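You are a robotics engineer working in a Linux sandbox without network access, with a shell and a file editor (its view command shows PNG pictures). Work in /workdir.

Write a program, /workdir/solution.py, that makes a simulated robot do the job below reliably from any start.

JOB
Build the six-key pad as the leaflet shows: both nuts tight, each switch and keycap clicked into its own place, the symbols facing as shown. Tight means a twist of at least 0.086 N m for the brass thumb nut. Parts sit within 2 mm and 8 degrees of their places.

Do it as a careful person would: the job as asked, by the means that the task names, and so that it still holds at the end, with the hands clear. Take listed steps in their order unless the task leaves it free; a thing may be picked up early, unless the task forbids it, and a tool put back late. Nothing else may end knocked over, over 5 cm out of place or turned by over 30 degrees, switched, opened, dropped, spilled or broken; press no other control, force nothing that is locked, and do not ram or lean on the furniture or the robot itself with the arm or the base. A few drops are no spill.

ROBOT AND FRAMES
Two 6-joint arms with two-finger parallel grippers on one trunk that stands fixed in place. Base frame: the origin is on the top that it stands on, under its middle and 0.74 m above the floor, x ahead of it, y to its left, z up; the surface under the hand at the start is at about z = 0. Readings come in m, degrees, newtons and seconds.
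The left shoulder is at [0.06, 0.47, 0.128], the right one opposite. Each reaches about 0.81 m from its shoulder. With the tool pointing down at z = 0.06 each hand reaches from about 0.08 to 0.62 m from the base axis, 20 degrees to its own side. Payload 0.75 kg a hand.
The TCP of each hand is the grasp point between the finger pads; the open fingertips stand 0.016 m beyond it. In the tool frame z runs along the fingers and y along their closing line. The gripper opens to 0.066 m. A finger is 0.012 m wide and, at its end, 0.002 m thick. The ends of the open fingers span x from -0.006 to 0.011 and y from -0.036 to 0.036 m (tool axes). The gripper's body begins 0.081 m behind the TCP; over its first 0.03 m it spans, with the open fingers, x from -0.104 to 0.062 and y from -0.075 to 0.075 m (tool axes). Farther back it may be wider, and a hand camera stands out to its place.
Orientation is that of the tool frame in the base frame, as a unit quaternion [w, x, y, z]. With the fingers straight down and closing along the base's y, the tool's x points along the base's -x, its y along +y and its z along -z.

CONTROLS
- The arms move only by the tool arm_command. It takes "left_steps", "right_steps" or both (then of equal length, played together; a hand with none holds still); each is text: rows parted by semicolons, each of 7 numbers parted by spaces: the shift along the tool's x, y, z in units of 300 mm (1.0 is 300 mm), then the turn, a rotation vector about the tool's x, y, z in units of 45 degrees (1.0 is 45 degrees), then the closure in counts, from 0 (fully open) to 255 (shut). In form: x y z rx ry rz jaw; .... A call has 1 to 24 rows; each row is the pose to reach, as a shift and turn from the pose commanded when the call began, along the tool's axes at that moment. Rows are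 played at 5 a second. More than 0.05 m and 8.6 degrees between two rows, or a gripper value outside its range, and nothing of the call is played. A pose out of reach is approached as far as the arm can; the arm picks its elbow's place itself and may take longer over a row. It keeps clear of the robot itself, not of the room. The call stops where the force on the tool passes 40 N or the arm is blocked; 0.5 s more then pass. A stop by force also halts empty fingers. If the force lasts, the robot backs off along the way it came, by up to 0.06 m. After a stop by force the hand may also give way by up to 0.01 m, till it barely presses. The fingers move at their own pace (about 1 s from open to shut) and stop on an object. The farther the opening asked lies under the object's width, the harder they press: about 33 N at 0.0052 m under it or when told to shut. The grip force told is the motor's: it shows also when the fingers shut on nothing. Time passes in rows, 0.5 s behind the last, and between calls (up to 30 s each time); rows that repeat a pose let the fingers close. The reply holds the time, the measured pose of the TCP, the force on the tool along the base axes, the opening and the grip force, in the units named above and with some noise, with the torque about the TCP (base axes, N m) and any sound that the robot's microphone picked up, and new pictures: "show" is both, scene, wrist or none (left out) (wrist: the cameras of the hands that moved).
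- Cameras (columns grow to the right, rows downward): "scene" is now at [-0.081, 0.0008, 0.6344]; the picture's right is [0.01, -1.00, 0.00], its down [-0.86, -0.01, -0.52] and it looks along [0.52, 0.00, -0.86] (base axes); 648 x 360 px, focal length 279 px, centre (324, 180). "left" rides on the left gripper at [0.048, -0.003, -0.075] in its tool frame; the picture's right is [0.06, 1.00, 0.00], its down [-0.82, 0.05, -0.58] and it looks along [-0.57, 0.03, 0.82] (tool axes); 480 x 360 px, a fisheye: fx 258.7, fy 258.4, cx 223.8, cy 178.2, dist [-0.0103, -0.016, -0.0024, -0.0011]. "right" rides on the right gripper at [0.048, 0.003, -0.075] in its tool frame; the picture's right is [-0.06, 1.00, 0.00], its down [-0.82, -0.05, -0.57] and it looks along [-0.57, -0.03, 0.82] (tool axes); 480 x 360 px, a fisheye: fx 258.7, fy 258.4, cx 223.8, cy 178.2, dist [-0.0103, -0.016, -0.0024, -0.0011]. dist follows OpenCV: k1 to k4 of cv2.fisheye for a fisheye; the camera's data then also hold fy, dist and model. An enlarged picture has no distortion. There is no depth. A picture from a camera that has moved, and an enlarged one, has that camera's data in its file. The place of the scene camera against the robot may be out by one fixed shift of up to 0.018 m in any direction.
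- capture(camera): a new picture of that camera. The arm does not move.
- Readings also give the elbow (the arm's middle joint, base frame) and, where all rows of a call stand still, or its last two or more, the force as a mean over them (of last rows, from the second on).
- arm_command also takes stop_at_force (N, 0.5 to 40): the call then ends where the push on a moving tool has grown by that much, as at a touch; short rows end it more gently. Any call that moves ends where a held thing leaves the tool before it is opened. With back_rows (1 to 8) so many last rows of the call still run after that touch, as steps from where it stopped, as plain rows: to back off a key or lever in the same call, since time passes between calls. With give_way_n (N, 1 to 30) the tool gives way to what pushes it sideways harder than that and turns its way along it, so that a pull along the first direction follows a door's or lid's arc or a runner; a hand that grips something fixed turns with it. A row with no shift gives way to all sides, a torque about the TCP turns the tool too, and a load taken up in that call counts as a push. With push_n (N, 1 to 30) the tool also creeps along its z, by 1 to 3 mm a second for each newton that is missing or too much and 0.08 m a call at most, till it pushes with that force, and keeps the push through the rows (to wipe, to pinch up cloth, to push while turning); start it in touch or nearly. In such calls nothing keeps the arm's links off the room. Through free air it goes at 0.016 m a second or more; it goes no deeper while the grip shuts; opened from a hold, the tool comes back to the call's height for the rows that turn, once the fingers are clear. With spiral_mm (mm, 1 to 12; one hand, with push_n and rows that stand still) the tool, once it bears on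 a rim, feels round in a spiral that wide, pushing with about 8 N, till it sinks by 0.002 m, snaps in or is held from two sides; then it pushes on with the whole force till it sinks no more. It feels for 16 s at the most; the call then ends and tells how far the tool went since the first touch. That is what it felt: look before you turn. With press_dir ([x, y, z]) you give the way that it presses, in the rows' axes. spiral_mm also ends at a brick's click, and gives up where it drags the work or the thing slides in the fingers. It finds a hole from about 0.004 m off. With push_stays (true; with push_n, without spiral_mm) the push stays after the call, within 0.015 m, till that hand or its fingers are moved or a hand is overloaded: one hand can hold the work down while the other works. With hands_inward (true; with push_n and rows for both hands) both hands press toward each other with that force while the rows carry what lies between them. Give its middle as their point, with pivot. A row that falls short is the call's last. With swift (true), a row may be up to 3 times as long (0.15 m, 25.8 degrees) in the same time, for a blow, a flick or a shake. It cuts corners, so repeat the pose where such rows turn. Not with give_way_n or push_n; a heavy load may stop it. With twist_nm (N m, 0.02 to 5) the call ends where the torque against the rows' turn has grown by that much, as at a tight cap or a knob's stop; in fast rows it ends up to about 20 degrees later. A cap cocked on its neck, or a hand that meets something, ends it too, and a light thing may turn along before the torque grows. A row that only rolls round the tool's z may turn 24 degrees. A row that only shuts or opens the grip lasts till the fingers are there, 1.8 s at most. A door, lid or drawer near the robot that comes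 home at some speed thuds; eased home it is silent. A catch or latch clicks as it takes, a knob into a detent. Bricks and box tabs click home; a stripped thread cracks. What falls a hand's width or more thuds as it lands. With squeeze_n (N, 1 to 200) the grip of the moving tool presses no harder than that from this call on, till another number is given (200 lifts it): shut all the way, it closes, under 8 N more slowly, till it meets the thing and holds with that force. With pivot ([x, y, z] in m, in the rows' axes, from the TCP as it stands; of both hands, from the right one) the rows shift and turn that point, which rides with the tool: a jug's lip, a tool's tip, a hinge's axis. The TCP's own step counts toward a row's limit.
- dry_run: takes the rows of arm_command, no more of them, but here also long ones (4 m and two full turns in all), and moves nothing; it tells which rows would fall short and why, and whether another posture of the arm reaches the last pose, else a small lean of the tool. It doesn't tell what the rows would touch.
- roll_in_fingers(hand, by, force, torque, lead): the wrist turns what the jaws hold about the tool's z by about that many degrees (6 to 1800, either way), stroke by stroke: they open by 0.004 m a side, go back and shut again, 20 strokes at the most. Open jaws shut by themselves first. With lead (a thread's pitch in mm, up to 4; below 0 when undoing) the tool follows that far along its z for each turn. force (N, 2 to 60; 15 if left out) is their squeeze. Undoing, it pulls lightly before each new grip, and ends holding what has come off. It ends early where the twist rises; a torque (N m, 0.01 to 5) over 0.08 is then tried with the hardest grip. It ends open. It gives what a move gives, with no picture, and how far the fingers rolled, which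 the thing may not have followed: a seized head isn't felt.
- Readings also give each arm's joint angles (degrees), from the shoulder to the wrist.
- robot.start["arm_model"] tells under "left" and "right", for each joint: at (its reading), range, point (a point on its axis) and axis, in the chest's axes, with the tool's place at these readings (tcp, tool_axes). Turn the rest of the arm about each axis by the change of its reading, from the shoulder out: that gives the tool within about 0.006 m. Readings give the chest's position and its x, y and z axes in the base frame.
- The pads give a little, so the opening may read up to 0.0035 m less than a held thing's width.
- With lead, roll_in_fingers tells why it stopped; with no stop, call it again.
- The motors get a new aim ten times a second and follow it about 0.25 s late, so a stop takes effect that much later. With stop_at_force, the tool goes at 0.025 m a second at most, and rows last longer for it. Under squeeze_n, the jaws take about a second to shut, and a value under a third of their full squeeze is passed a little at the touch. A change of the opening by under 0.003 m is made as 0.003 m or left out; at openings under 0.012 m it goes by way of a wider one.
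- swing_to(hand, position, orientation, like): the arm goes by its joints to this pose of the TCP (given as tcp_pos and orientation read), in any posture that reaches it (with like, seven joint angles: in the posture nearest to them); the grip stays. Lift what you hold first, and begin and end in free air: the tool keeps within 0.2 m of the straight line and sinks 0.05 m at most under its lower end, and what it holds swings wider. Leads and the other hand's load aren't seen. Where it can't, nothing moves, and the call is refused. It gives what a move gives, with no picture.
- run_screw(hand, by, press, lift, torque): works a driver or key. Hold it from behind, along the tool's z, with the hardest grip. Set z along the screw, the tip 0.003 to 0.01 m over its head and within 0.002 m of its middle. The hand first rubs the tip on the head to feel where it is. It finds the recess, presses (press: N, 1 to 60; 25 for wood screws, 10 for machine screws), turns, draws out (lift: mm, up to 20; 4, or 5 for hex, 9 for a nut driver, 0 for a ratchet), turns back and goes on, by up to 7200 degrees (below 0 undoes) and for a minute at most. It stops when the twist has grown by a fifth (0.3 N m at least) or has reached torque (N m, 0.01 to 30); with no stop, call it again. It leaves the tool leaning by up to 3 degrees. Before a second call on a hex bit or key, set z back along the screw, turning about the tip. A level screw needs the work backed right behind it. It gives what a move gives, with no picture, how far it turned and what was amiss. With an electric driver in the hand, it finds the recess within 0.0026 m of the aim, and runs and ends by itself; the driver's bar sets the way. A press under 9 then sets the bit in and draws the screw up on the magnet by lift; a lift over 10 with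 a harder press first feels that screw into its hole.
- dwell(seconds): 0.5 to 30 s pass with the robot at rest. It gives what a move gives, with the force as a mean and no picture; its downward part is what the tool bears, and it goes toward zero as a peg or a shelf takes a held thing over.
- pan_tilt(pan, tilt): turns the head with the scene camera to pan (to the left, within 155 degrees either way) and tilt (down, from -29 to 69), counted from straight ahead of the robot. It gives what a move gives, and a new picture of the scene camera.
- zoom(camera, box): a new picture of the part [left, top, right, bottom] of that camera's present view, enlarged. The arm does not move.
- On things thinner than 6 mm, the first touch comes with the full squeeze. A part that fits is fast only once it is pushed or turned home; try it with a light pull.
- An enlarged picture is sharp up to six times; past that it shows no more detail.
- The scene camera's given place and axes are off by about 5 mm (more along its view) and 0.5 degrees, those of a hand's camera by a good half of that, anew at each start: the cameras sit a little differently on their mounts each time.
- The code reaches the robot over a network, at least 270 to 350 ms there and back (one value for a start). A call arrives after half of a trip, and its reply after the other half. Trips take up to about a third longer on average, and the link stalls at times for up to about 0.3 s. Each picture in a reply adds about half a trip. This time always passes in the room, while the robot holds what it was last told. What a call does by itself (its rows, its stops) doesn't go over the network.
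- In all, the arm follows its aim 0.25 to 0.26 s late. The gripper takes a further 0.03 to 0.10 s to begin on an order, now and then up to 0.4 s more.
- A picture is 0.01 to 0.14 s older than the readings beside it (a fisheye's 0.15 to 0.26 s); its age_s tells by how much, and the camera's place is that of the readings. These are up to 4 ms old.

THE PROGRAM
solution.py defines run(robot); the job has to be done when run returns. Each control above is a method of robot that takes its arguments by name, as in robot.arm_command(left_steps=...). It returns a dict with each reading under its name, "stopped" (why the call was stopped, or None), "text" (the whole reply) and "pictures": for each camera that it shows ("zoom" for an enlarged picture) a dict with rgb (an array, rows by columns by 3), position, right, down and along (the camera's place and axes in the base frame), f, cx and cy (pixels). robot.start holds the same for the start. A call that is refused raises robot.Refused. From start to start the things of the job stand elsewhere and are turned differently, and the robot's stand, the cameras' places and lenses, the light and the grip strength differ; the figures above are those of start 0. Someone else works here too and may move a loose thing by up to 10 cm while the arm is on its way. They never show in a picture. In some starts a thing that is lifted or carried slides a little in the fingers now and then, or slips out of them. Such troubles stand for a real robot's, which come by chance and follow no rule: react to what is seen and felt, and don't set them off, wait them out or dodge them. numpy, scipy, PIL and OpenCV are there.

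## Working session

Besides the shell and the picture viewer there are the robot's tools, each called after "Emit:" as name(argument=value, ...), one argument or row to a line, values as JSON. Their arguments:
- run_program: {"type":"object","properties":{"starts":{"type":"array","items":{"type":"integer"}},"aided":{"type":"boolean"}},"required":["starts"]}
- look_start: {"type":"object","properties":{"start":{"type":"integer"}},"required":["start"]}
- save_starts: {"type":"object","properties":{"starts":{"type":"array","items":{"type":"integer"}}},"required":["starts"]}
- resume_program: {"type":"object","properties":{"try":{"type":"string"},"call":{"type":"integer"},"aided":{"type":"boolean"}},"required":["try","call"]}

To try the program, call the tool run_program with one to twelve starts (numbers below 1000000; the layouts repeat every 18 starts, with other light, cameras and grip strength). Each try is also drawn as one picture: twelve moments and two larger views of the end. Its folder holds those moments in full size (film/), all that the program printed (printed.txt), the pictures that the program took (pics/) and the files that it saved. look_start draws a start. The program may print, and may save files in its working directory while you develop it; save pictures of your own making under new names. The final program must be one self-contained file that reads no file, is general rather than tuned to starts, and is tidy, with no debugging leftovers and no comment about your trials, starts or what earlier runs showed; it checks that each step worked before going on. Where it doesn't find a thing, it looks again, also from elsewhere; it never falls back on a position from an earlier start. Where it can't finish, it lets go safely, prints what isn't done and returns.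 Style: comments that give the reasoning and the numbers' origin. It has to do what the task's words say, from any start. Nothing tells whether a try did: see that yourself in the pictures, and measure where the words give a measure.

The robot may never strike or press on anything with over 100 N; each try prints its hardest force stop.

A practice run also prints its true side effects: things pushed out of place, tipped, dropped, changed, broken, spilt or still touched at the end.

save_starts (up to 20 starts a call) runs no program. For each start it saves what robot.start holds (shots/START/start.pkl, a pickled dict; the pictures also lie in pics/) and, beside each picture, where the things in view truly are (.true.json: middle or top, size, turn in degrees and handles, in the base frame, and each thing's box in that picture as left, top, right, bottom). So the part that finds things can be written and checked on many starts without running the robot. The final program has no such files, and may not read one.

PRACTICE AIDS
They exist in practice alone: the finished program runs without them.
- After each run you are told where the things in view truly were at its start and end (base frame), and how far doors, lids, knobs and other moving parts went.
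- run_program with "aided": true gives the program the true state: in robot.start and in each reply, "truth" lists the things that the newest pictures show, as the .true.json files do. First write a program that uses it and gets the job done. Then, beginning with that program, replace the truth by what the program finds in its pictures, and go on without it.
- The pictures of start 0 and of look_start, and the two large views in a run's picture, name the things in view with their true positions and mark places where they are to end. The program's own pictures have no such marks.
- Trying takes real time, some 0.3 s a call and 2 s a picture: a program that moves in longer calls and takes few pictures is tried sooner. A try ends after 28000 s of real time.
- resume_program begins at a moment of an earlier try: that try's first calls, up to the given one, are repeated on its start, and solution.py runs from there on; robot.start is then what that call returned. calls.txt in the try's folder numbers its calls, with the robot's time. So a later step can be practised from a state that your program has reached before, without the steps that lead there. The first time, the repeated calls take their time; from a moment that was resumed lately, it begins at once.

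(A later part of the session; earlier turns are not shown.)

```bash
cd /workdir; cat src/g_hand.py src/h_plan.py
```

```text
from f_survey import *


# ---------------------------------------------------------------- one hand: moving, gripping, looking

FULL_GAP = 66.0                         # mm, at a closure of 0 counts
TIPS = shift(3.4 * MM, 0, 15.8 * MM)    # the fingers' ends, from the TCP
WRIST = 0.215                           # from the fingers' ends back to the wrist's middle
FINGER, GRIPPER = finger_body(), gripper_body()


class Hand:
    """An arm with its gripper and camera.

    The readings come from the motors and are off by millimetres and degrees, so two chains
    are kept: `told` is what the robot believes, `chain` is calibrated with the camera. Poses
    outside this class are the calibrated ones.
    """

    # How large each error tends to be: joint zeros (degrees), the arm's stand, the fingers.
    ERRORS = np.r_[0.8, 0.7, 0.7, 2.3, 1.0, 3.0, [2.5 * MM] * 3, [0.5 * DEG] * 3,
                   0.5 * MM, 0.5 * MM, 1.2 * MM, [0.3 * DEG] * 3]

    def __init__(self, robot, side, room):
        self.robot, self.side, self.room = robot, side, room
        self.told, self.chain = Chain(robot.start, side), Chain(robot.start, side)
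        self.shoulder = self.told.points[1]
        self.sense = np.sign(self.told.axes[5] @ self.told.home[:3, 2])     # of the last joint, to drive a nut down
        self.lens = Picture(robot.start["pictures"][side])
        self.camera = inverse(self.told.home @ TIPS) @ self.lens.pose
        self.chain.flange = TIPS
        self.opening = FULL_GAP
        self.held, self.grasp = None, None      # the part in the fingers, and its pose in the tool's frame
        self.note(robot.start)
        self.order, self.adrift = reading(robot.start, side), True

    def set_errors(self, x):
        self.chain.offsets = x[:6]
        self.chain.mount = shift(*self.shoulder) @ from_vector(x[6:12]) @ shift(*-self.shoulder)
        self.chain.flange = TIPS @ from_vector(x[12:])

    def viewpoint(self, q):
        return self.chain.tool(q) @ self.camera

    @property
    def pose(self):
        return self.chain.tool(self.q)

    @property
    def spin(self):
        return self.q[5] * self.sense

    def note(self, reply):
        # The joints read to 0.04 degrees and the TCP to 0.1 mm, so the latter refines the former.
        angles = np.array(reply[self.side + "_joint angles"])[JOINTS]
        T, J = self.told.jacobian(angles)
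        miss = reply[self.side + "_tcp_pos"] - T[:3, 3]
        self.q = angles + J[:3].T @ np.linalg.solve(J[:3] @ J[:3].T + (0.1 * MM / 0.04) ** 2 * np.eye(3), miss)
        self.gap, self.moved = reply[self.side + "_finger_gap"] / MM, True
        return self.listen(reply)

    def listen(self, reply):
        heard = "".join(line for line in reply["text"].splitlines() if line.startswith("heard"))
        if isinstance(self.held, (Switch, Cap)) and ("snap" in heard or "click" in heard):
            self.held.fast = True
        return reply

    # ---- what is within reach, and what is in the way

    def stretch(self, goal):
        return float(np.linalg.norm(apply(goal, (0, 0, -WRIST)) - self.shoulder))

    def headroom(self, q):
        return float(np.minimum(q - self.told.limits[:, 0], self.told.limits[:, 1] - q).min())

    def joints(self, goal):
        """Joint angles for a pose, with the elbow up and the wrist bent down, or None."""
        if self.stretch(goal) > 0.603:      # upper arm and forearm together are 0.606 m long
            return None
        toward = apply(goal, (0, 0, -WRIST)) - self.shoulder
        q = np.array([self.told.axes[0, 2] * bearing(toward), 20.0, 55, 0, 100, 0])
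        home, _, axes = self.chain.frames(q)
        q[5] = to_vector(goal @ inverse(home))[3:] @ axes[5] / DEG
        q = self.chain.solve(goal, q)
        if q is None:
            return None
        q = wrap(q)
        return q if self.headroom(q) > 3 and q[2] > 12 and q[4] > 15 else None

    def allows(self, goal, gap):
        """Whether the robot would go to a pose, with 3 mm to spare: it gives the arm's own foot a wide berth."""
        inward = (self.shoulder - goal[:3, 3]) * (1, 1, 0)
        if np.linalg.norm(inward) > 0.22:
            return True
        q = self.joints(shift(*unit(inward) * 3 * MM) @ goal)
        return q is not None and "short" not in self.robot.dry_run(**self.rows([self.told.tool(q)], gap))["text"]

    def clearance(self, poses, gap, *but, load=None):
        """The least room that the gripper, and the points `load` in it, have at these poses.

        Places are less certain far from the fingertips, so the hull grows by 6 % of that distance.
        """
        finger = FINGER + (0, gap / 2 * MM, 0)
        points = np.r_[finger, finger * (1, -1, 1), GRIPPER, np.zeros((0, 3)) if load is None else load]
        radii = -0.06 * points[:, 2].clip(None, 0)
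        points, radii = np.r_[points, [(0, 0, -z) for z in (0.15, 0.18, 0.21, 0.23)]], np.r_[radii, [0.05] * 4]
        placed = [apply(T, points) for T in poses]
        # The forearm runs from the wrist toward the elbow, roughly level.
        placed = [np.r_[p, p[-2] + np.outer((0.05, 0.1, 0.15, 0.2), unit((self.shoulder - p[-2]) * (1, 1, 0)))]
                  for p in placed]
        placed, radii = np.concatenate(placed), np.tile(np.r_[radii, [0.045] * 4], len(poses))
        return float((self.room.clearance(placed, *but, limit=0.09) - radii).min()), float((placed[:, 2] - radii).min())

    # ---- moving

    def anchor(self):
        """Rows count from the last order, which a stop leaves unknown: gives a known one again."""
        if not self.adrift:
            return
        order = self.told.tool(self.q - self.told.slack(self.q)[0])
        x, y, z, w = Rotation.from_matrix(order[:3, :3]).as_quat()
        try:
            self.note(self.robot.swing_to(hand=self.side, position=order[:3, 3].tolist(), orientation=[w, x, y, z]))
        except self.robot.Refused:
            return
        self.order, self.adrift = order, False

    def rows(self, poses, gap):
        """The argument that orders these poses, as the robot counts them, at an opening of `gap` mm."""
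        closure = round(255 * (1 - gap / FULL_GAP))
        steps = [to_vector(inverse(self.order) @ T) / ((0.3,) * 3 + (45 * DEG,) * 3) for T in poses]
        return {self.side + "_steps": ";".join(" ".join(f"{v:.6f}" for v in step) + f" {closure}" for step in steps)}

    def play(self, poses, may_stop=False, **options):
        reply = self.note(self.robot.arm_command(**self.rows(poses, self.opening), **options))
        self.order = poses[-1]
        if reply["stopped"] or "push_n" in options or "out of reach" in reply["text"]:
            self.order, self.adrift = reading(reply, self.side), True
        if reply["stopped"] and not may_stop:
            raise Trouble(reply["stopped"])
        return reply["stopped"]

    def send(self, orders, **options):
        """Plays joint orders as rows, each within a row's limits of 0.05 m and 8.6 degrees."""
        poses, last = [], self.order
        for goal in map(self.told.tool, orders):
            n = int(max(distance(last, goal) / 0.047, angle(last, goal) / 8.3)) + 1
            step = to_vector(inverse(last) @ goal)
            poses += [last @ from_vector(step * i / n) for i in range(1, n + 1)]
            last = goal
        # A row's turn is told from the call's start, so a call keeps under half a turn.
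        for i in range(0, len(poses), 21):
            stopped = self.play(poses[i:i + 21], **options)
            if stopped:
                return stopped
        return None

    def follow(self, path, **options):
        """Leads the joints along a path, ordering ahead of it by their sag and friction."""
        orders, last, way = [], self.q, 0
        for q in path:
            sag, friction = self.told.slack(q)
            way, last = np.clip(way + (q - last) / 0.1, -1, 1), q      # friction sets in within 0.1 degrees
            orders.append(q - sag + friction * way)
        return self.send(orders, **options)

    def line(self, goal, step):
        """The joint path of a straight move, `step` metres a row."""
        start = self.pose
        n = int(max(distance(start, goal) / step, angle(start, goal) / 6)) + 1
        twist, path = to_vector(inverse(start) @ goal), [self.q]
        for i in range(1, n + 1):
            q = self.chain.solve(start @ from_vector(twist * i / n), path[-1])
            if q is None or self.headroom(q) < 0:
                raise Trouble("a straight move leaves the arm's reach")
            path.append(q)
        return path[1:]

    def glide(self, goal, step=0.012, **options):
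        return self.follow(self.line(goal, step), **options)

    def raised(self, q, height):
        """Joint angles with the fingertips lifted to a height, drawn inward where the reach asks for it."""
        T = self.chain.tool(q)
        if T[2, 3] >= height:
            return q
        inward = unit((self.shoulder - T[:3, 3]) * (1, 1, 0))
        for back in (0, 0.015, 0.04, -0.03):
            goal = shift(*inward * back + (0, 0, height - T[2, 3])) @ T
            lifted = self.chain.solve(goal, q) if self.stretch(goal) < 0.6 else None
            if lifted is not None and self.headroom(lifted) > 1 and lifted[4] > 10:
                return lifted
        return q - (0, (height - T[2, 3]) / 0.4 / DEG, 0, 0, 0, 0)

    def routes(self, end):
        """Ways to the joint angles `end` as lists of corners, the shortest first."""
        if distance(self.pose, self.chain.tool(end)) < 0.05:
            yield [end]
        for height in (0.06, 0.085, 0.12):
            yield [self.raised(self.q, height), self.raised(end, height), end]
        # With the arm drawn in to 0.33 m, the gripper can turn clear of the mast and the leaflet.
        for height in (0.06, 0.1):
            start, stop = self.raised(self.q, height), self.raised(end, height)
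            yield [start, np.array([start[0], -4, 92, 0, 92, start[5]]), np.array([stop[0], -4, 92, 0, 92, stop[5]]), stop, end]

    def travel(self, goal, margin=0.012):
        """Goes to a pose by the first way that keeps `margin` from all things, or the roomiest."""
        end = self.joints(goal)
        if end is None:
            raise Trouble("a pose is out of reach")
        load = None if self.held is None else apply(self.grasp, self.held.shape.samples(6 * MM))
        gap = max(self.gap, self.opening)

        def room(path):
            return min(self.clearance([self.chain.tool(q) for q in path], gap, self.held, load=load))

        enough, best = min(margin, room([self.q]), room([end])) - MM, (-1.0, None)
        for corners in self.routes(end):
            path, fine = [], []
            for a, b in zip([self.q] + corners, corners):
                span = distance(self.chain.tool(a), self.chain.tool(b)) / 0.035
                n = int(max(span, angle(self.chain.tool(a), self.chain.tool(b)) / 8, np.abs(b - a).max() / 7)) + 1
                # The arm is two rows late, so a corner is held that long.
                path += list(np.linspace(a, b, n + 1)[1:]) + [b] * 2 * bool(np.abs(b - a).max() > 0.5)
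                fine += list(np.linspace(a, b, 2 * n + 1)[1:])
            best = max(best, (room(fine), path), key=lambda way: way[0])
            if best[0] >= enough:
                break
        if best[0] < min(enough, 2 * MM) - MM:
            raise Trouble("there is no free way")
        self.anchor()
        self.follow(best[1])

    def lift(self, metres):
        self.follow(np.linspace(self.q, self.raised(self.q, self.pose[2, 3] + metres), 5)[1:])

    def park(self):
        """Beside the work, where the arm hides nothing from the scene camera."""
        goal = shift(0.3, 0.96 * self.shoulder[1], 0.19) @ DOWN
        if distance(self.pose, goal) > 0.03:
            self.travel(goal)

    def settle(self, goal, across, upright, points=Piece.marks, tries=8):
        """Corrects the pose till the given points of the tool are within these distances of their places.

        The joints stick and slip by some 0.2 degrees, so each try lands anew, about 0.6 mm off.
        The fewer tries are left, the less choosy it pays to be.
        """
        self.anchor()
        for ease in np.linspace(1, 1.5, tries) ** 2:
            self.rest()
            miss = (apply(goal, points) - apply(self.pose, points)) / ease
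            if np.linalg.norm(miss[:, :2], axis=1).max() < across and abs(miss[:, 2].mean()) < upright:
                return
            self.glide(goal)

    def press(self, goal, *newtons, **options):
        """Bears straight down at `goal` with each force for a row.

        The soft joints are springs: each is ordered ahead by what its share of the force bends it.
        An order that simply lies deeper would also shove sideways, by half as much.
        """
        q = self.chain.solve(goal, self.q)
        if q is None:
            raise Trouble("a pose is out of reach")
        sag, friction = self.told.slack(q)
        levers = -self.chain.jacobian(q)[1][2] / DEG * (0, 1, 1, 0, 0, 0)
        return self.send([q - sag + (friction * np.sign(levers) + GIVE * levers * force) * (force > 0)
                          for force in newtons], **options)

    def hold(self, rows=1, **options):
        """Repeats the last order, as while the fingers move."""
        return self.play([self.order] * rows, **options)

    def roll(self, degrees, step=23.0, **options):
        """Turns the wrist's last joint alone, so that the rest of the arm stays put."""
        n = int(abs(degrees) / step) + 1
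        for rows in np.array_split(np.arange(n), max((n - 1) // 24, abs(degrees) // 170) + 1):
            stopped = self.play([self.order @ turn("z", degrees / n * (i + 1)) for i in range(len(rows))], **options)
            if stopped:
                return stopped
        return None

    def open(self, gap):
        self.opening, self.held = min(gap, FULL_GAP), None
        self.hold(may_stop=True)

    def grip(self, newtons):
        self.opening = 0.0
        self.hold(squeeze_n=newtons)

    # ---- looking

    def rest(self):
        """Lets the arm come to a stand: it creeps on for a moment after a move."""
        if self.moved:
            self.note(self.robot.dwell(seconds=0.5))
        self.moved = False

    def look(self, points, margin):
        """An enlarged picture of the points and `margin` around them (sharp up to six times: 80 pixels)."""
        self.rest()
        viewpoint = self.viewpoint(self.q)
        seen = apply(inverse(viewpoint), points)
        pixels, size = self.lens.pixels(seen), np.array([self.lens.width, self.lens.height])
        low, high = pixels.min(0).clip(0, size), pixels.max(0).clip(0, size)
        half = np.clip((high - low).max() / 2 + margin * self.lens.focal[0] / np.linalg.norm(seen.mean(0)), 40, 150)
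        middle = np.clip((low + high) / 2, half + 1, size - half - 1)
        reply = self.listen(self.robot.zoom(camera=self.side, box=np.r_[middle - half, middle + half].tolist()))
        picture = Picture(reply["pictures"]["zoom"])
        picture.pose = viewpoint
        return picture

    def look_wide(self):
        self.rest()
        picture = Picture(self.listen(self.robot.capture(camera=self.side))["pictures"][self.side])
        picture.pose = self.viewpoint(self.q)
        return picture

    def screen(self, point, radius, *but):
        """What may hide something within `radius` of a point: the fingers, their load and other things."""
        screen = self.room.screen(point, radius, self.held, *but).add(finger_screen(self.gap), self.pose, edges=False)
        if self.held is not None and self.held not in but:
            screen.add(self.held.shape, self.pose @ self.grasp, edges=False)
        return screen

    def find_fingers(self):
        """The camera sits about 3 mm off its given place; the fingers' outline shows where."""
        guesses = [shift(*self.camera[:3, 2] * depth * MM) for depth in range(-8, 9, 2)]
        for gap in (FULL_GAP, 45, 25):
            self.open(gap)
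            fingers = finger_shape(self.gap)
            picture = self.look(apply(self.pose, fingers.edges[:, :3]), 0.02)
            picture.pose = self.camera
            fit = search(picture, fingers, guesses, 10 * MM, 0.6 * MM, lambda _, T: near(3 * MM, 0.3)(np.eye(4), T))
            if fit.share > 0.75:
                self.camera = inverse(fit.pose) @ self.camera
                return
        raise Trouble(f"the {self.side} camera does not show the fingers")
from g_hand import *


# ---------------------------------------------------------------- choosing grasps and places

BACK = 0.03             # the hand comes in along its fingers from this far
UPRIGHT = 45            # a part that tilts less than this can be taken as it is to be seated


class Grasp:
    """A way for a hand to hold a part: the tool's pose in the part's frame, and widths in mm."""

    def __init__(self, hand, purpose, tool, width, opening, cost):
        self.hand, self.purpose, self.tool = hand, purpose, tool
        self.width, self.opening, self.cost = width, opening, cost


def next_rest(part, tilted):
    """The pose, one step nearer to upright, to lay a piece down in."""
    return max((rest for rest in part.rests if rest < tilted - 20), default=0.0)


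def board_holds(board, T):
    for (x, y, yaw, width), (i, z), lean in product(board.places, enumerate(board.depths), (0, 12, -12, 24, -24)):
        place = shift(x * MM, y * MM) @ turn("z", yaw)
        # Where a board leans across the jaws, the hand goes along with only two thirds of that.
        slope = np.arcsin((T @ place)[2, 1]) / DEG
        for roll, flip in product((0,) if abs(slope) < 10 else (0, -slope / 3), (0, 180)):
            depth = z + 2 * abs(np.sin(lean * DEG)) - width / 2 * abs(np.tan(roll * DEG))
            yield ((x / 35) ** 2 + (y / 20) ** 2 + (lean / 12) ** 2 + i * 0.7 + abs(roll) / 4, width,
                   place @ shift(z=depth * MM) @ turn("x", roll) @ turn("y", lean) @ turn("z", flip) @ DOWN)


def piece_holds(piece, T, purpose):
    """To "seat" a piece, the fingers lie along its axis. To "move" it, they come from above.

    To "roll" it over, they lean toward its top, so that leaning the other way stands it up.
    """
    round_ = isinstance(piece, Nut)
    first = bearing(T[2, :2]) if round_ and tilt(T) > UPRIGHT else 0
    for yaw in first + np.arange(0, 360, 30 if round_ and abs(T[2, 2]) > 0.7 else 90):
        facing = turn("z", yaw)
        up = (T @ facing)[2, :3]
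        if abs(up[1]) > 0.35:
            continue
        tilted = np.arctan2(-up[0], up[2]) / DEG
        level = facing @ shift(*piece.middle) @ turn("y", -tilted)
        if purpose == "seat":
            # A nut sits on the axis of the wrist's roll, and the others in the middle of the pads.
            aside, leans = (-TIPS[0, 3], (0,)) if round_ else (0, (0, 10, -10, 20, -20))
            for lean in leans:
                tips = shift(aside, 0, piece.tips + 5 * MM * abs(np.sin(lean * DEG)))
                yield (lean / 8) ** 2, piece.width, facing @ tips @ turn("y", lean) @ DOWN
        elif purpose == "roll":
            for lean in np.copysign((42, 37, 32), tilted):
                # The camera's side of the gripper can go lower than the bracket's.
                after = lean - tilted + np.copysign(next_rest(piece, abs(tilted)), tilted)
                yield ((lean + after + 12) / 12) ** 2, piece.width, level @ turn("y", lean) @ DOWN @ shift(z=2 * MM)
        else:
            for lean in (0, 12, -12, 24, -24, 36, -36):
                # Close by the arm's foot the hand can hardly turn, and may have to take a piece by its corners.
                for askew in (0,) if round_ else (0, 15, -15, 28, -28):
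                    yield ((lean / 20) ** 2 + abs(askew) / 2.5, piece.width * (1 + abs(askew) / 75),
                           level @ turn("z", askew) @ turn("y", lean) @ DOWN @ shift(z=2 * MM))
                if isinstance(piece, Switch) and 80 < abs(tilted) < 120:
                    # Close by a wall, it can still be had between its stem and its pin, 18.7 mm apart.
                    yield 6 + (lean / 20) ** 2, 18.7, (shift(z=0.9 * MM) @ level @ turn("z", 90) @ turn("y", lean)
                                                       @ DOWN @ shift(z=4.5 * MM))


def holds(part, T, purpose):
    """Ways to hold a part at pose T, the simplest first: a cost, the width and the tool's pose in its frame."""
    found = board_holds(part, T) if isinstance(part, Board) else piece_holds(part, T, purpose)
    return sorted(found, key=lambda hold: hold[0])


def strain(hand, goal, gap, part, way=None):
    """How awkward a tool pose is: about 0 for an easy one, and infinite where it can't be had.

    The hand comes along its fingers, or straight down by `way` metres.
    """
    before = goal @ shift(z=-BACK) if way is None else shift(z=way) @ goal
    if max(hand.stretch(goal), hand.stretch(before)) > 0.602:
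        return np.inf
    room, height = hand.clearance([goal, pose(goal[:3, :3], (goal[:3, 3] + before[:3, 3]) / 2), before], gap, part)
    if room < 0.4 * MM or height < -0.3 * MM:
        return np.inf
    q = hand.joints(goal)
    if q is None or hand.joints(before) is None:
        return np.inf
    excess = np.array([(hand.stretch(goal) - 0.53) / 0.028, (40 - q[4]) / 10, abs(q[3]) / 70, abs(q[5]) / 250,
                       (10 - hand.headroom(q)) / 4, (4 * MM - room) / (1.8 * MM), (0.6 * MM - height) / MM])
    return float((excess.clip(0) ** 2).sum())


def release_height(part, tool, width):
    """Fingertips that reach far under a board have to let it go higher up on the studs."""
    if not isinstance(part, Board):
        return 0.0
    return max(0.0, (part.depths[0] - 1) * MM - apply(tool, rect(11, width, 0) * MM)[:, 2].min())


def choose_seat(hand, part, tool, width):
    """The strain at the least awkward of a part's like-looking seats, and that seat in the pad's frame."""
    best, height = (np.inf, None), release_height(part, tool, width)
    if height > part.landing:
        return best
    for yaw in np.linspace(0, 360, 1 if isinstance(part, Board) else min(part.turns, 12), endpoint=False):
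        seat = part.seat @ turn("z", yaw)
        # On switches and caps the jaws close across the row, where there is room.
        if isinstance(part, (Board, Nut)) or abs((seat @ tool)[1, 1]) > 0.7:
            cost = strain(hand, shift(z=height) @ hand.room.base.pose @ seat @ tool, width + 8, part, part.entry + 0.012)
            best = min(best, (cost, seat), key=lambda found: found[0])
    return best


def best_grasp(hands, part, T, purpose, limit=np.inf):
    """The least costly grasp of a part at pose T, or None."""
    low = apply(T, part.shape.corners)[:, 2].min()
    if low < 1.5 * MM:      # it lies on the table, whatever the cameras make of its height
        T = shift(z=-low) @ T
    best = None
    for cost, width, tool in holds(part, T, purpose):
        for hand in hands:
            for spare in (12, 8, 5):        # mm by which the jaws open wider than the part
                total = cost + (12 - spare) / 5
                if total >= limit:
                    break
                total += strain(hand, T @ tool, width + spare, part)
                if total < limit and purpose == "seat":
                    total += choose_seat(hand, part, tool, width)[0]
                if total < limit:
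                    if not hand.allows(T @ tool, width + spare):
                        break
                    best, limit = Grasp(hand, purpose, tool, width, width + spare, total), total
    return best


def seating_costs(hands, part):
    """For each hand, the least that seating a part costs it, however well the part lies."""
    return {hand: min(cost + choose_seat(hand, part, tool, width)[0]
                      for cost, width, tool in holds(part, np.eye(4), "seat")[:24]) for hand in hands}


def next_grasp(hands, part, T, limit=np.inf):
    """The grasp that takes a part at pose T a step on toward its seat, or None."""
    return best_grasp(hands, part, T, "seat" if tilt(T) < UPRIGHT else "roll", limit)


def choose_grasp(hands, part):
    """Takes a part a step on if that is easy enough, and else moves it to a better place first."""
    least = min(seating_costs(hands, part).values())
    if least == np.inf:
        raise Trouble("neither hand can reach its seat")
    onward = next_grasp(hands, part, part.pose)
    if onward is not None and part.by_seat(hands[0].room.base.pose):
        return onward
    # What it is worth to save a move, in units of strain; a thin board is hard to get up again.
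    worth = (10 if isinstance(part, Board) else 4) + least * (tilt(part.pose) < UPRIGHT)
    limit = np.inf if onward is None else onward.cost - worth
    return best_grasp(hands, part, part.pose, "move", limit) or onward


def free_spots(hand, taker, part):
    """Bare places on the table that both hands reach, the best first."""
    xs, ys = np.meshgrid(np.arange(0.06, 0.47, 0.01), np.arange(-0.3, 0.301, 0.01))
    points = np.c_[xs.ravel(), ys.ravel(), np.full(xs.size, 2 * MM)]
    room = hand.room.clearance(points, part, limit=0.06)
    costs = ((0.06 - room) / 0.02) ** 2 + np.linalg.norm(points - hand.pose[:3, 3], axis=1) / 0.25
    for arm in (hand, taker):
        reach = np.linalg.norm(points - arm.shoulder, axis=1)
        costs += ((reach - 0.53).clip(0) / 0.028) ** 2 + ((0.36 - reach).clip(0) / 0.05) ** 2
    costs[room < 0.02] = np.inf
    while costs.min() < 30:
        best = points[costs.argmin()]
        yield best
        costs[np.linalg.norm(points - best, axis=1) < 0.025] = np.inf


def choose_spot(hands, hand, rest):
    """A pose on the table, tilted by `rest`, for the part in the hand, from which the next step is easy."""
    part, tool = hand.held, inverse(hand.grasp)
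    seating = seating_costs(hands, part)
    taker = min(hands, key=lambda other: seating[other] - (other is hand))
    # Of the sides that it can lie on, the one that leaves the hand most nearly upright.
    first = -bearing(tool[:2, 1]) if isinstance(part, Nut) else 0
    laid = min((part.lying(0, 0, 0, rest) @ turn("z", first + yaw) for yaw in range(0, 360, 90)),
               key=lambda T: (T @ tool)[2, 2])
    # Fingertips that reach under the part touch the table first.
    laid = shift(z=max(0, -apply(laid @ tool, rect(11, hand.gap + 14, 0) * MM)[:, 2].min())) @ laid
    best, limit, outline = None, np.inf, part.shape.samples(8 * MM)
    for tried, spot in enumerate(islice(free_spots(hand, taker, part), 40)):
        for yaw in range(0, 360, 15 if isinstance(part, Board) else 30):
            T = shift(*spot[:2]) @ turn("z", yaw) @ laid
            room = hand.room.clearance(apply(T, outline), part).min()
            cost = tried * 0.2 + (max(0, 0.014 - room) / 0.005) ** 2 if room > 4 * MM else np.inf
            if cost < limit:
                cost += strain(hand, T @ tool, hand.gap + 10, part, 0.02)
            if cost < limit:
                onward = next_grasp([taker], part, T, min(limit - cost, 15 + seating[taker]))
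                cost += 50 if onward is None else onward.cost
            if cost < limit:
                best, limit = T, cost
        if limit < tried * 0.5 + 1 + seating[taker] * (rest < UPRIGHT):
            break
    if best is None:
        raise Trouble("there is no place to put it down")
    return best
```

```bash
cd /workdir; cat src/j_skills.py src/k_job.py
```

```text
from i_sight import *


# ---------------------------------------------------------------- taking, laying down and mounting parts

TWIST = 0.12            # N m: well over the 0.086 asked for, and under the 0.22 at which the pads slip
NUT_GAP = 26.0          # mm: the open jaws pass round a nut with 4 mm to spare


def pinch(grasp, part):
    """From BACK over a part: looks once more from close by, goes round it and shuts the jaws."""
    hand = grasp.hand
    hand.glide(part.pose @ grasp.tool @ shift(z=-0.014))
    sight_loose(hand, part, 4 * MM)
    goal = part.pose @ grasp.tool
    hand.glide(goal @ shift(z=-2 * MM), 5 * MM)
    hand.settle(goal, 0.7 * MM, 0.5 * MM)
    if distance(hand.pose, goal) > 2.5 * MM:
        raise Trouble("the fingers do not get round it")
    close_on(hand, part, inverse(grasp.tool), grasp.width)


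def close_on(hand, part, grasp, width):
    hand.grip(part.squeeze)
    if not part.width - 4 < hand.gap < width + 2.5:      # the pads give by up to 3.5 mm
        raise Trouble(f"the jaws shut to {hand.gap:.1f} mm")
    hand.held, hand.grasp = part, grasp


def let_go(hand, gap):
    """Eases off any push, and opens."""
    hand.held.pose = hand.pose @ hand.grasp
    hand.glide(hand.pose)
    hand.open(gap)


def put_down(hand, T):
    """Lays the held part down at pose T, from 0.6 mm over the table."""
    part = hand.held
    hand.travel(shift(z=0.02) @ T @ inverse(hand.grasp))
    with suppress(Trouble):     # unseen, it is taken to sit as it did
        sight_held(hand)
    goal = shift(z=0.6 * MM) @ T @ inverse(hand.grasp)
    hand.glide(shift(z=2.5 * MM) @ goal, 5 * MM)
    hand.settle(goal, 3 * MM, 0.6 * MM, apply(hand.grasp, Piece.marks), tries=3)
    part.pose = shift(*apply(hand.pose, hand.grasp[:3, 3])[:2] - T[:2, 3]) @ T
    hand.open(hand.gap + 10)
    hand.glide(hand.pose @ shift(z=-BACK))


def free_roll(hand, nut, goal):
    """The widest range of the hand's spin at a pose in which its bracket meets nothing."""
    q = hand.joints(goal)
    widest = run = []
    for spin in range(-165, 166, 10) if q is not None else ():
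        free = hand.clearance([hand.chain.tool(np.r_[q[:5], spin * hand.sense])], NUT_GAP, nut)[0] > 1.5 * MM
        run = run + [spin] if free else []
        widest = max(widest, run, key=len)
    if len(widest) < 8:
        raise Trouble("there is no room to turn it")
    return widest[0], widest[-1], q[5] * hand.sense


def insert(hand, seat):
    """Brings the held part over a seat (in the pad's frame), and lowers it till it has gone in."""
    part, pad = hand.held, hand.room.base.pose

    def over(height):
        return shift(z=height) @ pad @ seat @ inverse(hand.grasp)

    if isinstance(part, Nut):       # the first stroke is to be a whole one
        first, _, spin = free_roll(hand, part, over(0))
        seat = seat @ turn("z", spin - first)
    hand.travel(over(part.entry + 0.012))
    pad = sight_both(hand)
    for _ in range(5):
        hand.anchor()
        hand.glide(over(part.entry + 4 * MM), 4 * MM)
        pad = sight_both(hand)
        hand.settle(over(part.entry + 1.2 * MM), 0.33 * MM, 0.6 * MM, apply(hand.grasp, part.marks), tries=10)
        hand.glide(over(part.landing), MM)
        if isinstance(part, Piece):
            hand.press(over(part.landing), 3, 6, 6)
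        pad = sight_both(hand)
        if isinstance(part, Switch) and not is_in(hand, pad) and part.standing(part.pose, pad)[1] < part.landing:
            # Its hole leaves 0.15 mm a side, which is finer than the arm: it feels its way in.
            hand.hold(2, may_stop=True, push_n=18, spiral_mm=2)
            pad = sight_both(hand)
        if is_in(hand, pad):
            return pad
    raise Trouble("it does not go in")


def is_in(hand, pad):
    return hand.held.fast or hand.held.sits(hand.held.pose, pad, hand.held.caught)


def lower_board(hand, pad):
    """Lowers the held board along the studs, to where it can be let go."""
    board = hand.held
    height = release_height(board, inverse(hand.grasp), hand.gap)
    goal = shift(z=height + 0.6 * MM) @ pad @ board.seat @ inverse(hand.grasp)
    hand.glide(shift(z=MM) @ goal, 2 * MM)
    hand.settle(goal, 0.45 * MM, 0.5 * MM, apply(hand.grasp, board.marks), tries=5)
    if height < 0.5 * MM:       # a board can hang on a stud
        hand.press(shift(z=-height - 0.6 * MM) @ goal, 2, 5, 5)


def line_up(grasp, plate):
    """From BACK over the loose plate: shifts it till its holes lie over those of the circuit board.

    Each board has play on the studs, but a switch has to pass through both: its pin has 0.35 mm
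    to spare in the one and its body 0.15 mm in the other.
    """
    hand, keys = grasp.hand, rect(95, 0, 0) * MM
    for spare in (0.4, 0.45, 0.55, 0.7):
        move, holes = sight_layers(hand), apply(plate.pose, keys)
        if np.linalg.norm(apply(move, holes) - holes, axis=1).max() < spare * MM:
            return
        pinch(grasp, plate)
        goal = shift(z=0.8 * MM) @ sight_layers(hand) @ hand.pose
        hand.glide(shift(z=0.8 * MM) @ hand.pose)
        hand.settle(goal, 0.3 * MM, 0.4 * MM, apply(hand.grasp, keys), tries=10)
        hand.open(grasp.opening)
        hand.lift(0.025)


def click_home(hand):
    """Presses harder and harder till it clicks; the robot itself stops at 40 N."""
    start = hand.pose
    for force in range(10, 39, 4):
        # The part slides in the fingers, so each push counts from the height that has been reached.
        sunk = start[2, 3] - hand.pose[2, 3]
        if hand.held.fast or sunk > 6 * MM or hand.press(shift(z=-sunk) @ start, force - 2, force, force, may_stop=True):
            break


def stroke(hand, degrees, step, twist):
    """Turns the held nut by up to so many degrees; tells whether the twist ended that."""
    # Pressed down, the base stays put; left free, it turns along at about 0.08 N m.
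    hand.press(hand.pose, 6, 12, 12)
    calls = int(np.ceil(degrees / 110))
    for _ in range(calls):
        stopped = hand.roll(degrees / calls, step, twist_nm=twist, may_stop=True)
        if stopped and "torque" not in stopped:
            raise Trouble(stopped)
        if stopped:
            return True
    return False


def regrip(hand, spin, aside):
    """Lets the nut go, turns back to `spin` and takes it again, `aside` of the pads' middle. Returns its height."""
    nut = hand.held
    let_go(hand, NUT_GAP)
    hand.anchor()
    hand.roll(spin - hand.spin)
    pad = sight_seated(hand, nut)
    if not nut.sits(nut.pose, pad, nut.caught):
        raise Trouble("it has come off its stud")
    nut.pose = shift(*nut.pose[:3, 3]) @ turn("z", bearing(-hand.pose[:3, 0]))
    tool = shift(aside, 0, nut.tips) @ DOWN
    if distance(hand.pose, nut.pose @ tool) > 8 * MM:
        raise Trouble("the pad has slid away")
    hand.settle(nut.pose @ tool, 0.55 * MM, 0.8 * MM)
    close_on(hand, nut, inverse(tool), nut.width)
    return nut.standing(nut.pose, pad)[1]


def tighten(hand, pad, until):
    """Runs the held nut down, some seven turns, till it is under the height `until` or else tight.

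    For the long strokes it has to sit on the wrist's axis, near the pads' rear edge, where a hard
    twist would squeeze it out. So these end at half the twist, and a short one from the pads'
    middle finishes it. A stop comes a quarter of a second late, hence the slow rows near the end.
    """
    nut = hand.held
    first, last, _ = free_roll(hand, nut, hand.pose)
    height, finishing = nut.standing(nut.pose, pad)[1], 0
    for _ in range(40):
        if height < until:
            return False
        if finishing:
            finishing -= 1
            if stroke(hand, 45, 2, TWIST) and height < nut.home:
                return True
        elif stroke(hand, last - hand.spin, 5 if height < 1.3 * MM else 15, TWIST / 2) and height < 3 * MM:
            finishing = 3 if height < 1.3 * MM else 1
        height = regrip(hand, first, 0 if finishing else -TIPS[0, 3])
    raise Trouble("it does not get tight")


def fasten(hand, pad, loosely):
    """Drives home the held part that has gone in, and lets it go. A nut may be left `loosely`, 2 mm up."""
    part = hand.held
    if isinstance(part, Board):
        lower_board(hand, pad)
    elif isinstance(part, Nut):
        part.fast = tighten(hand, pad, 2.6 * MM if loosely else -np.inf)
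    else:
        click_home(hand)
    let_go(hand, hand.gap + 9)
    hand.lift(0.025)


def is_home(part, pad):
    """A board only has to lie in its place; a piece has to be fast there, too."""
    if isinstance(part, Board):
        return part.sits(part.pose, pad, part.home)
    seat = pad @ part.seat
    return part.fast and distance(part.pose, seat) < 2.5 * MM and angle(part.like(part.pose, seat), seat) < 15
from j_skills import *


# ---------------------------------------------------------------- the job

TRIES = 7       # so often a part may go wrong before the job is given up
LEANS = [(yaw, pitch, 0) for pitch in (-15, 0, 20) for yaw in (0, -40, 40, -90, 90, -140, 140)]


class Job:
    def __init__(self, robot):
        self.robot, self.room, self.head = robot, Room(robot.start), Head(robot)
        self.hands = [Hand(robot, side, self.room) for side in ("left", "right")]
        self.lay = 0.0      # the tilt at which the part in hand lay
        self.line_ups = 3   # tries that are left to line the boards up

    def park(self, but=None):
        for hand in self.hands:
            if hand is not but:
                hand.park()

    def go(self, hand, goal, opening):
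        """Only one hand is over the work at a time."""
        self.park(but=hand)
        hand.opening = opening
        hand.travel(goal)

    def go_and_see(self, point, span):
        """Takes the nearer hand to where its camera sees a point from `span` away, or a little farther."""
        for hand in sorted(self.hands, key=lambda hand: np.linalg.norm(hand.shoulder - point)):
            for goal in vantages(hand, point, LEANS, ((span, 0.65), (span + 0.04, 0.65)), 0.012):
                self.go(hand, goal, FULL_GAP)
                return hand
        raise Trouble("no hand gets to see the place")

    # ---- finding things

    def prepare(self):
        """Calibrates the cameras and arms on the base, and finds all things."""
        for pan, tilt_down in ((0, 62), (8, 58), (-8, 58)):
            try:
                self.robot.pan_tilt(pan=pan, tilt=tilt_down)
                self.park()
                sightings = find_landmarks(self.head.view(), self.room, self.head)
                for hand in self.hands:
                    hand.find_fingers()
                    sight_landmark(hand, sightings)
                    hand.park()
                landmark = self.room.base.pose
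                self.survey(tumbled=False)
                base = self.room.base.pose
                if base is None or distance(base, landmark) > 2 * MM or angle(base, landmark) > 1:
                    raise Trouble("the base was moved while the arms were calibrated on it")
                self.room.base.pose = landmark
                return
            except Trouble as trouble:
                print(f"Looking again: {trouble}.")
                for part in self.room.parts:
                    part.pose = None
        raise Trouble("the cameras do not show the work")

    def survey(self, tumbled=True):
        """With the arms out of the way, checks where everything is."""
        self.park()
        room, view = self.room, self.head.view()
        find_leaflet(view, room)
        for board in room.parts[:2]:
            board.heading = board.heading if board.pose is None else board.pose
        pad = room.base.pose
        riders = [] if pad is None else [part for part in room.parts if part.by_seat(pad)]
        if pad is not None:
            room.base.pose = find_again(view, room, room.base)
        if room.base.pose is None:
            room.base.pose = find_flat(view, room, room.base, room.pad())
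        for part in riders:
            part.pose = None if room.base.pose is None else room.base.pose @ inverse(pad) @ part.pose
        for thing in room.things(room.robot, room.leaflet, room.base):
            if not thing.mounted:
                thing.pose = find_again(view, room, thing)
        find_missing(view, room, tumbled)

    def hunt(self, thing):
        """Looks for a missing thing with the scene camera, and with the hands' at its seat and all over the table."""
        self.survey()
        if thing.pose is None and thing in self.room.parts and self.room.base.pose is not None:
            try:
                sight_seated(self.go_and_see(apply(self.room.base.pose, thing.seat[:3, 3]), 0.13), thing)
            except Trouble:
                thing.pose = None
        places = [(x, y * side, 0) for side in (1, -1) for x, y in
                  ((0.2, 0.08), (0.38, 0.08), (0.38, 0.26), (0.5, 0.3), (0.38, 0.44), (0.2, 0.26), (0.03, 0.26), (0.03, 0.09))]
        for place in np.array(places):
            if thing.pose is not None:
                return
            with suppress(Trouble):
                hand = self.go_and_see(place, 0.24)
                view = top_view(hand.look([place], 0.15))
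                fingers = Thing("fingers", finger_screen(hand.gap))
                fingers.pose = hand.pose
                view.blind = cover(view, [fingers], 4)
                find_missing(view, self.room, tumbled=True)
        if thing.pose is None:
            raise Trouble(f"no camera shows the {thing.name}")

    # ---- building

    def approach(self, part):
        """Chooses a grasp and brings its hand over the part; the close look may change the choice."""
        there = None
        for _ in range(3):
            grasp = choose_grasp(self.hands, part)
            if grasp is None and there is not None:
                break
            if grasp is None:       # the scene camera's millimetres may be all that is missing
                there = self.go_and_see(part.pose[:3, 3], 0.15)
            else:
                goal = part.pose @ grasp.tool @ shift(z=-BACK)
                if there is grasp.hand and distance(there.pose, goal) < 0.018 and angle(there.pose, goal) < 15:
                    there.opening = grasp.opening
                    return grasp
                there = grasp.hand
                self.go(there, goal, grasp.opening)
            before = part.pose
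            sight_loose(there, part, 0.01)
        if grasp is None:
            raise Trouble("neither hand can get at it")
        if angle(before, part.pose) > 15:
            raise Trouble("it shows differently from each side")
        return grasp

    def lay_down(self, hand, roll=False):
        """Puts the held part on the table, as it lay before or rolled one step nearer to upright."""
        part, tilted = hand.held, self.lay
        rest = next_rest(part, tilted) if roll else min(part.rests, key=lambda rest: abs(rest - tilted))
        put_down(hand, choose_spot(self.hands, hand, rest))

    def advance(self, part):
        """Takes a part one step on: to a better place, nearer to upright, or home."""
        for thing in (self.room.base, part):
            if thing.pose is None:
                self.hunt(thing)
        grasp, pad = self.approach(part), self.room.base.pose
        hand, begun = grasp.hand, False
        self.lay = tilt(part.pose)
        if part.by_seat(pad):       # an earlier step has left it there
            pad = sight_pad(hand, part)
            part.mounted = is_home(part, pad)
            if part.mounted:
                return
            begun = isinstance(part, Piece) and grasp.purpose == "seat" and part.sits(part.pose, pad, part.caught)
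        part.fast = False
        pinch(grasp, part)
        if not begun:
            hand.lift(0.025)
            sight_held(hand)
            seat = choose_seat(hand, part, inverse(hand.grasp), hand.gap)[1] if grasp.purpose == "seat" else None
            if seat is None:
                return self.lay_down(hand, grasp.purpose == "roll")
            pad = insert(hand, seat)
        loosely = isinstance(part, Nut) and self.line_ups > 0
        fasten(hand, pad, loosely)
        part.mounted = is_home(part, sight_seated(hand, part))
        if loosely:
            self.line_up()
        elif not part.mounted:
            raise Trouble("it is not home")

    def line_up(self):
        """Starting a nut jolts the loose boards, so they are lined up after that and before it clamps them."""
        self.line_ups -= 1
        plate = self.room.parts[1]
        grasp = best_grasp(self.hands, plate, self.room.base.pose @ plate.seat, "move")
        if grasp is not None:
            self.go(grasp.hand, self.room.base.pose @ plate.seat @ grasp.tool @ shift(z=-BACK), grasp.opening)
            line_up(grasp, plate)
        self.line_ups = 0

    def free_hands(self):
        """After a mishap: lays down what a hand still holds, and backs the fingers out."""
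        for hand in self.hands:
            part = hand.held
            if part is not None:
                part.pose = hand.pose @ hand.grasp
            if part is not None and hand.gap > 8:
                # What is on its stud or has clicked in would take the pad along.
                if not (part.fast or distance(part.pose, self.room.base.pose @ part.seat) < part.caught + MM):
                    with suppress(Trouble):
                        hand.lift(0.025)
                        self.lay_down(hand)
                if hand.held is not None:
                    with suppress(Trouble):
                        hand.glide(shift(z=-hand.pose[2, 3]) @ hand.pose, 5 * MM, stop_at_force=8, may_stop=True)
            if hand.pose[2, 3] < 0.06 or hand.held is not None:
                hand.open(hand.gap + 8)
                with suppress(Trouble):
                    hand.lift(0.03)

    def look_over(self):
        """Checks the mounted parts that no other covers; one that has left its place is to be fitted again."""
        parts, pad = self.room.parts, self.room.base.pose
        covers = parts[1:3] + [None] * 2 + parts[10:] + [None] * 6
        shown = [part for part, above in zip(parts, covers) if part.mounted and not (above and above.by_seat(pad))]
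        if shown:
            hand = self.go_and_see(apply(pad, (0, 0, 0.03)), 0.15)
        for part in shown:
            with suppress(Trouble):
                part.mounted = is_home(part, sight_seated(hand, part))

    def build(self, parts):
        """Fits the parts in their order, till a look over the whole pad finds all of them home."""
        mishaps, steps = Counter(), Counter()
        while not all(part.mounted for part in parts):
            part = next(part for part in parts if not part.mounted)
            steps[part] += 1
            if mishaps[part] >= TRIES or steps[part] > 3 * TRIES:
                raise Trouble(f"the {part.name} cannot be fitted")
            try:
                self.advance(part)
                if all(part.mounted for part in parts):
                    self.look_over()
            except (Trouble, self.robot.Refused) as trouble:
                print(f"The {part.name}: {trouble}.")
                mishaps[part] += 1
                self.free_hands()
                if mishaps[part] % 3 == 0 and isinstance(part, Piece):     # it may not lie as it seemed to
                    part.pose = None
                with suppress(Trouble):
                    self.survey()
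                    if mishaps[part] % 2 == 0 and self.room.base.pose is not None:
                        self.look_over()


def run(robot):
    job = Job(robot)
    try:
        job.prepare()
        job.build(job.room.parts)
    except (Trouble, robot.Refused) as trouble:
        print(f"Giving up: {trouble}.")
    job.free_hands()
    with suppress(Trouble):
        job.park()
    undone = [part.name for part in job.room.parts if not part.mounted]
    print("Not fitted: " + ", ".join(undone) + "." if undone else "The pad is built.")
```

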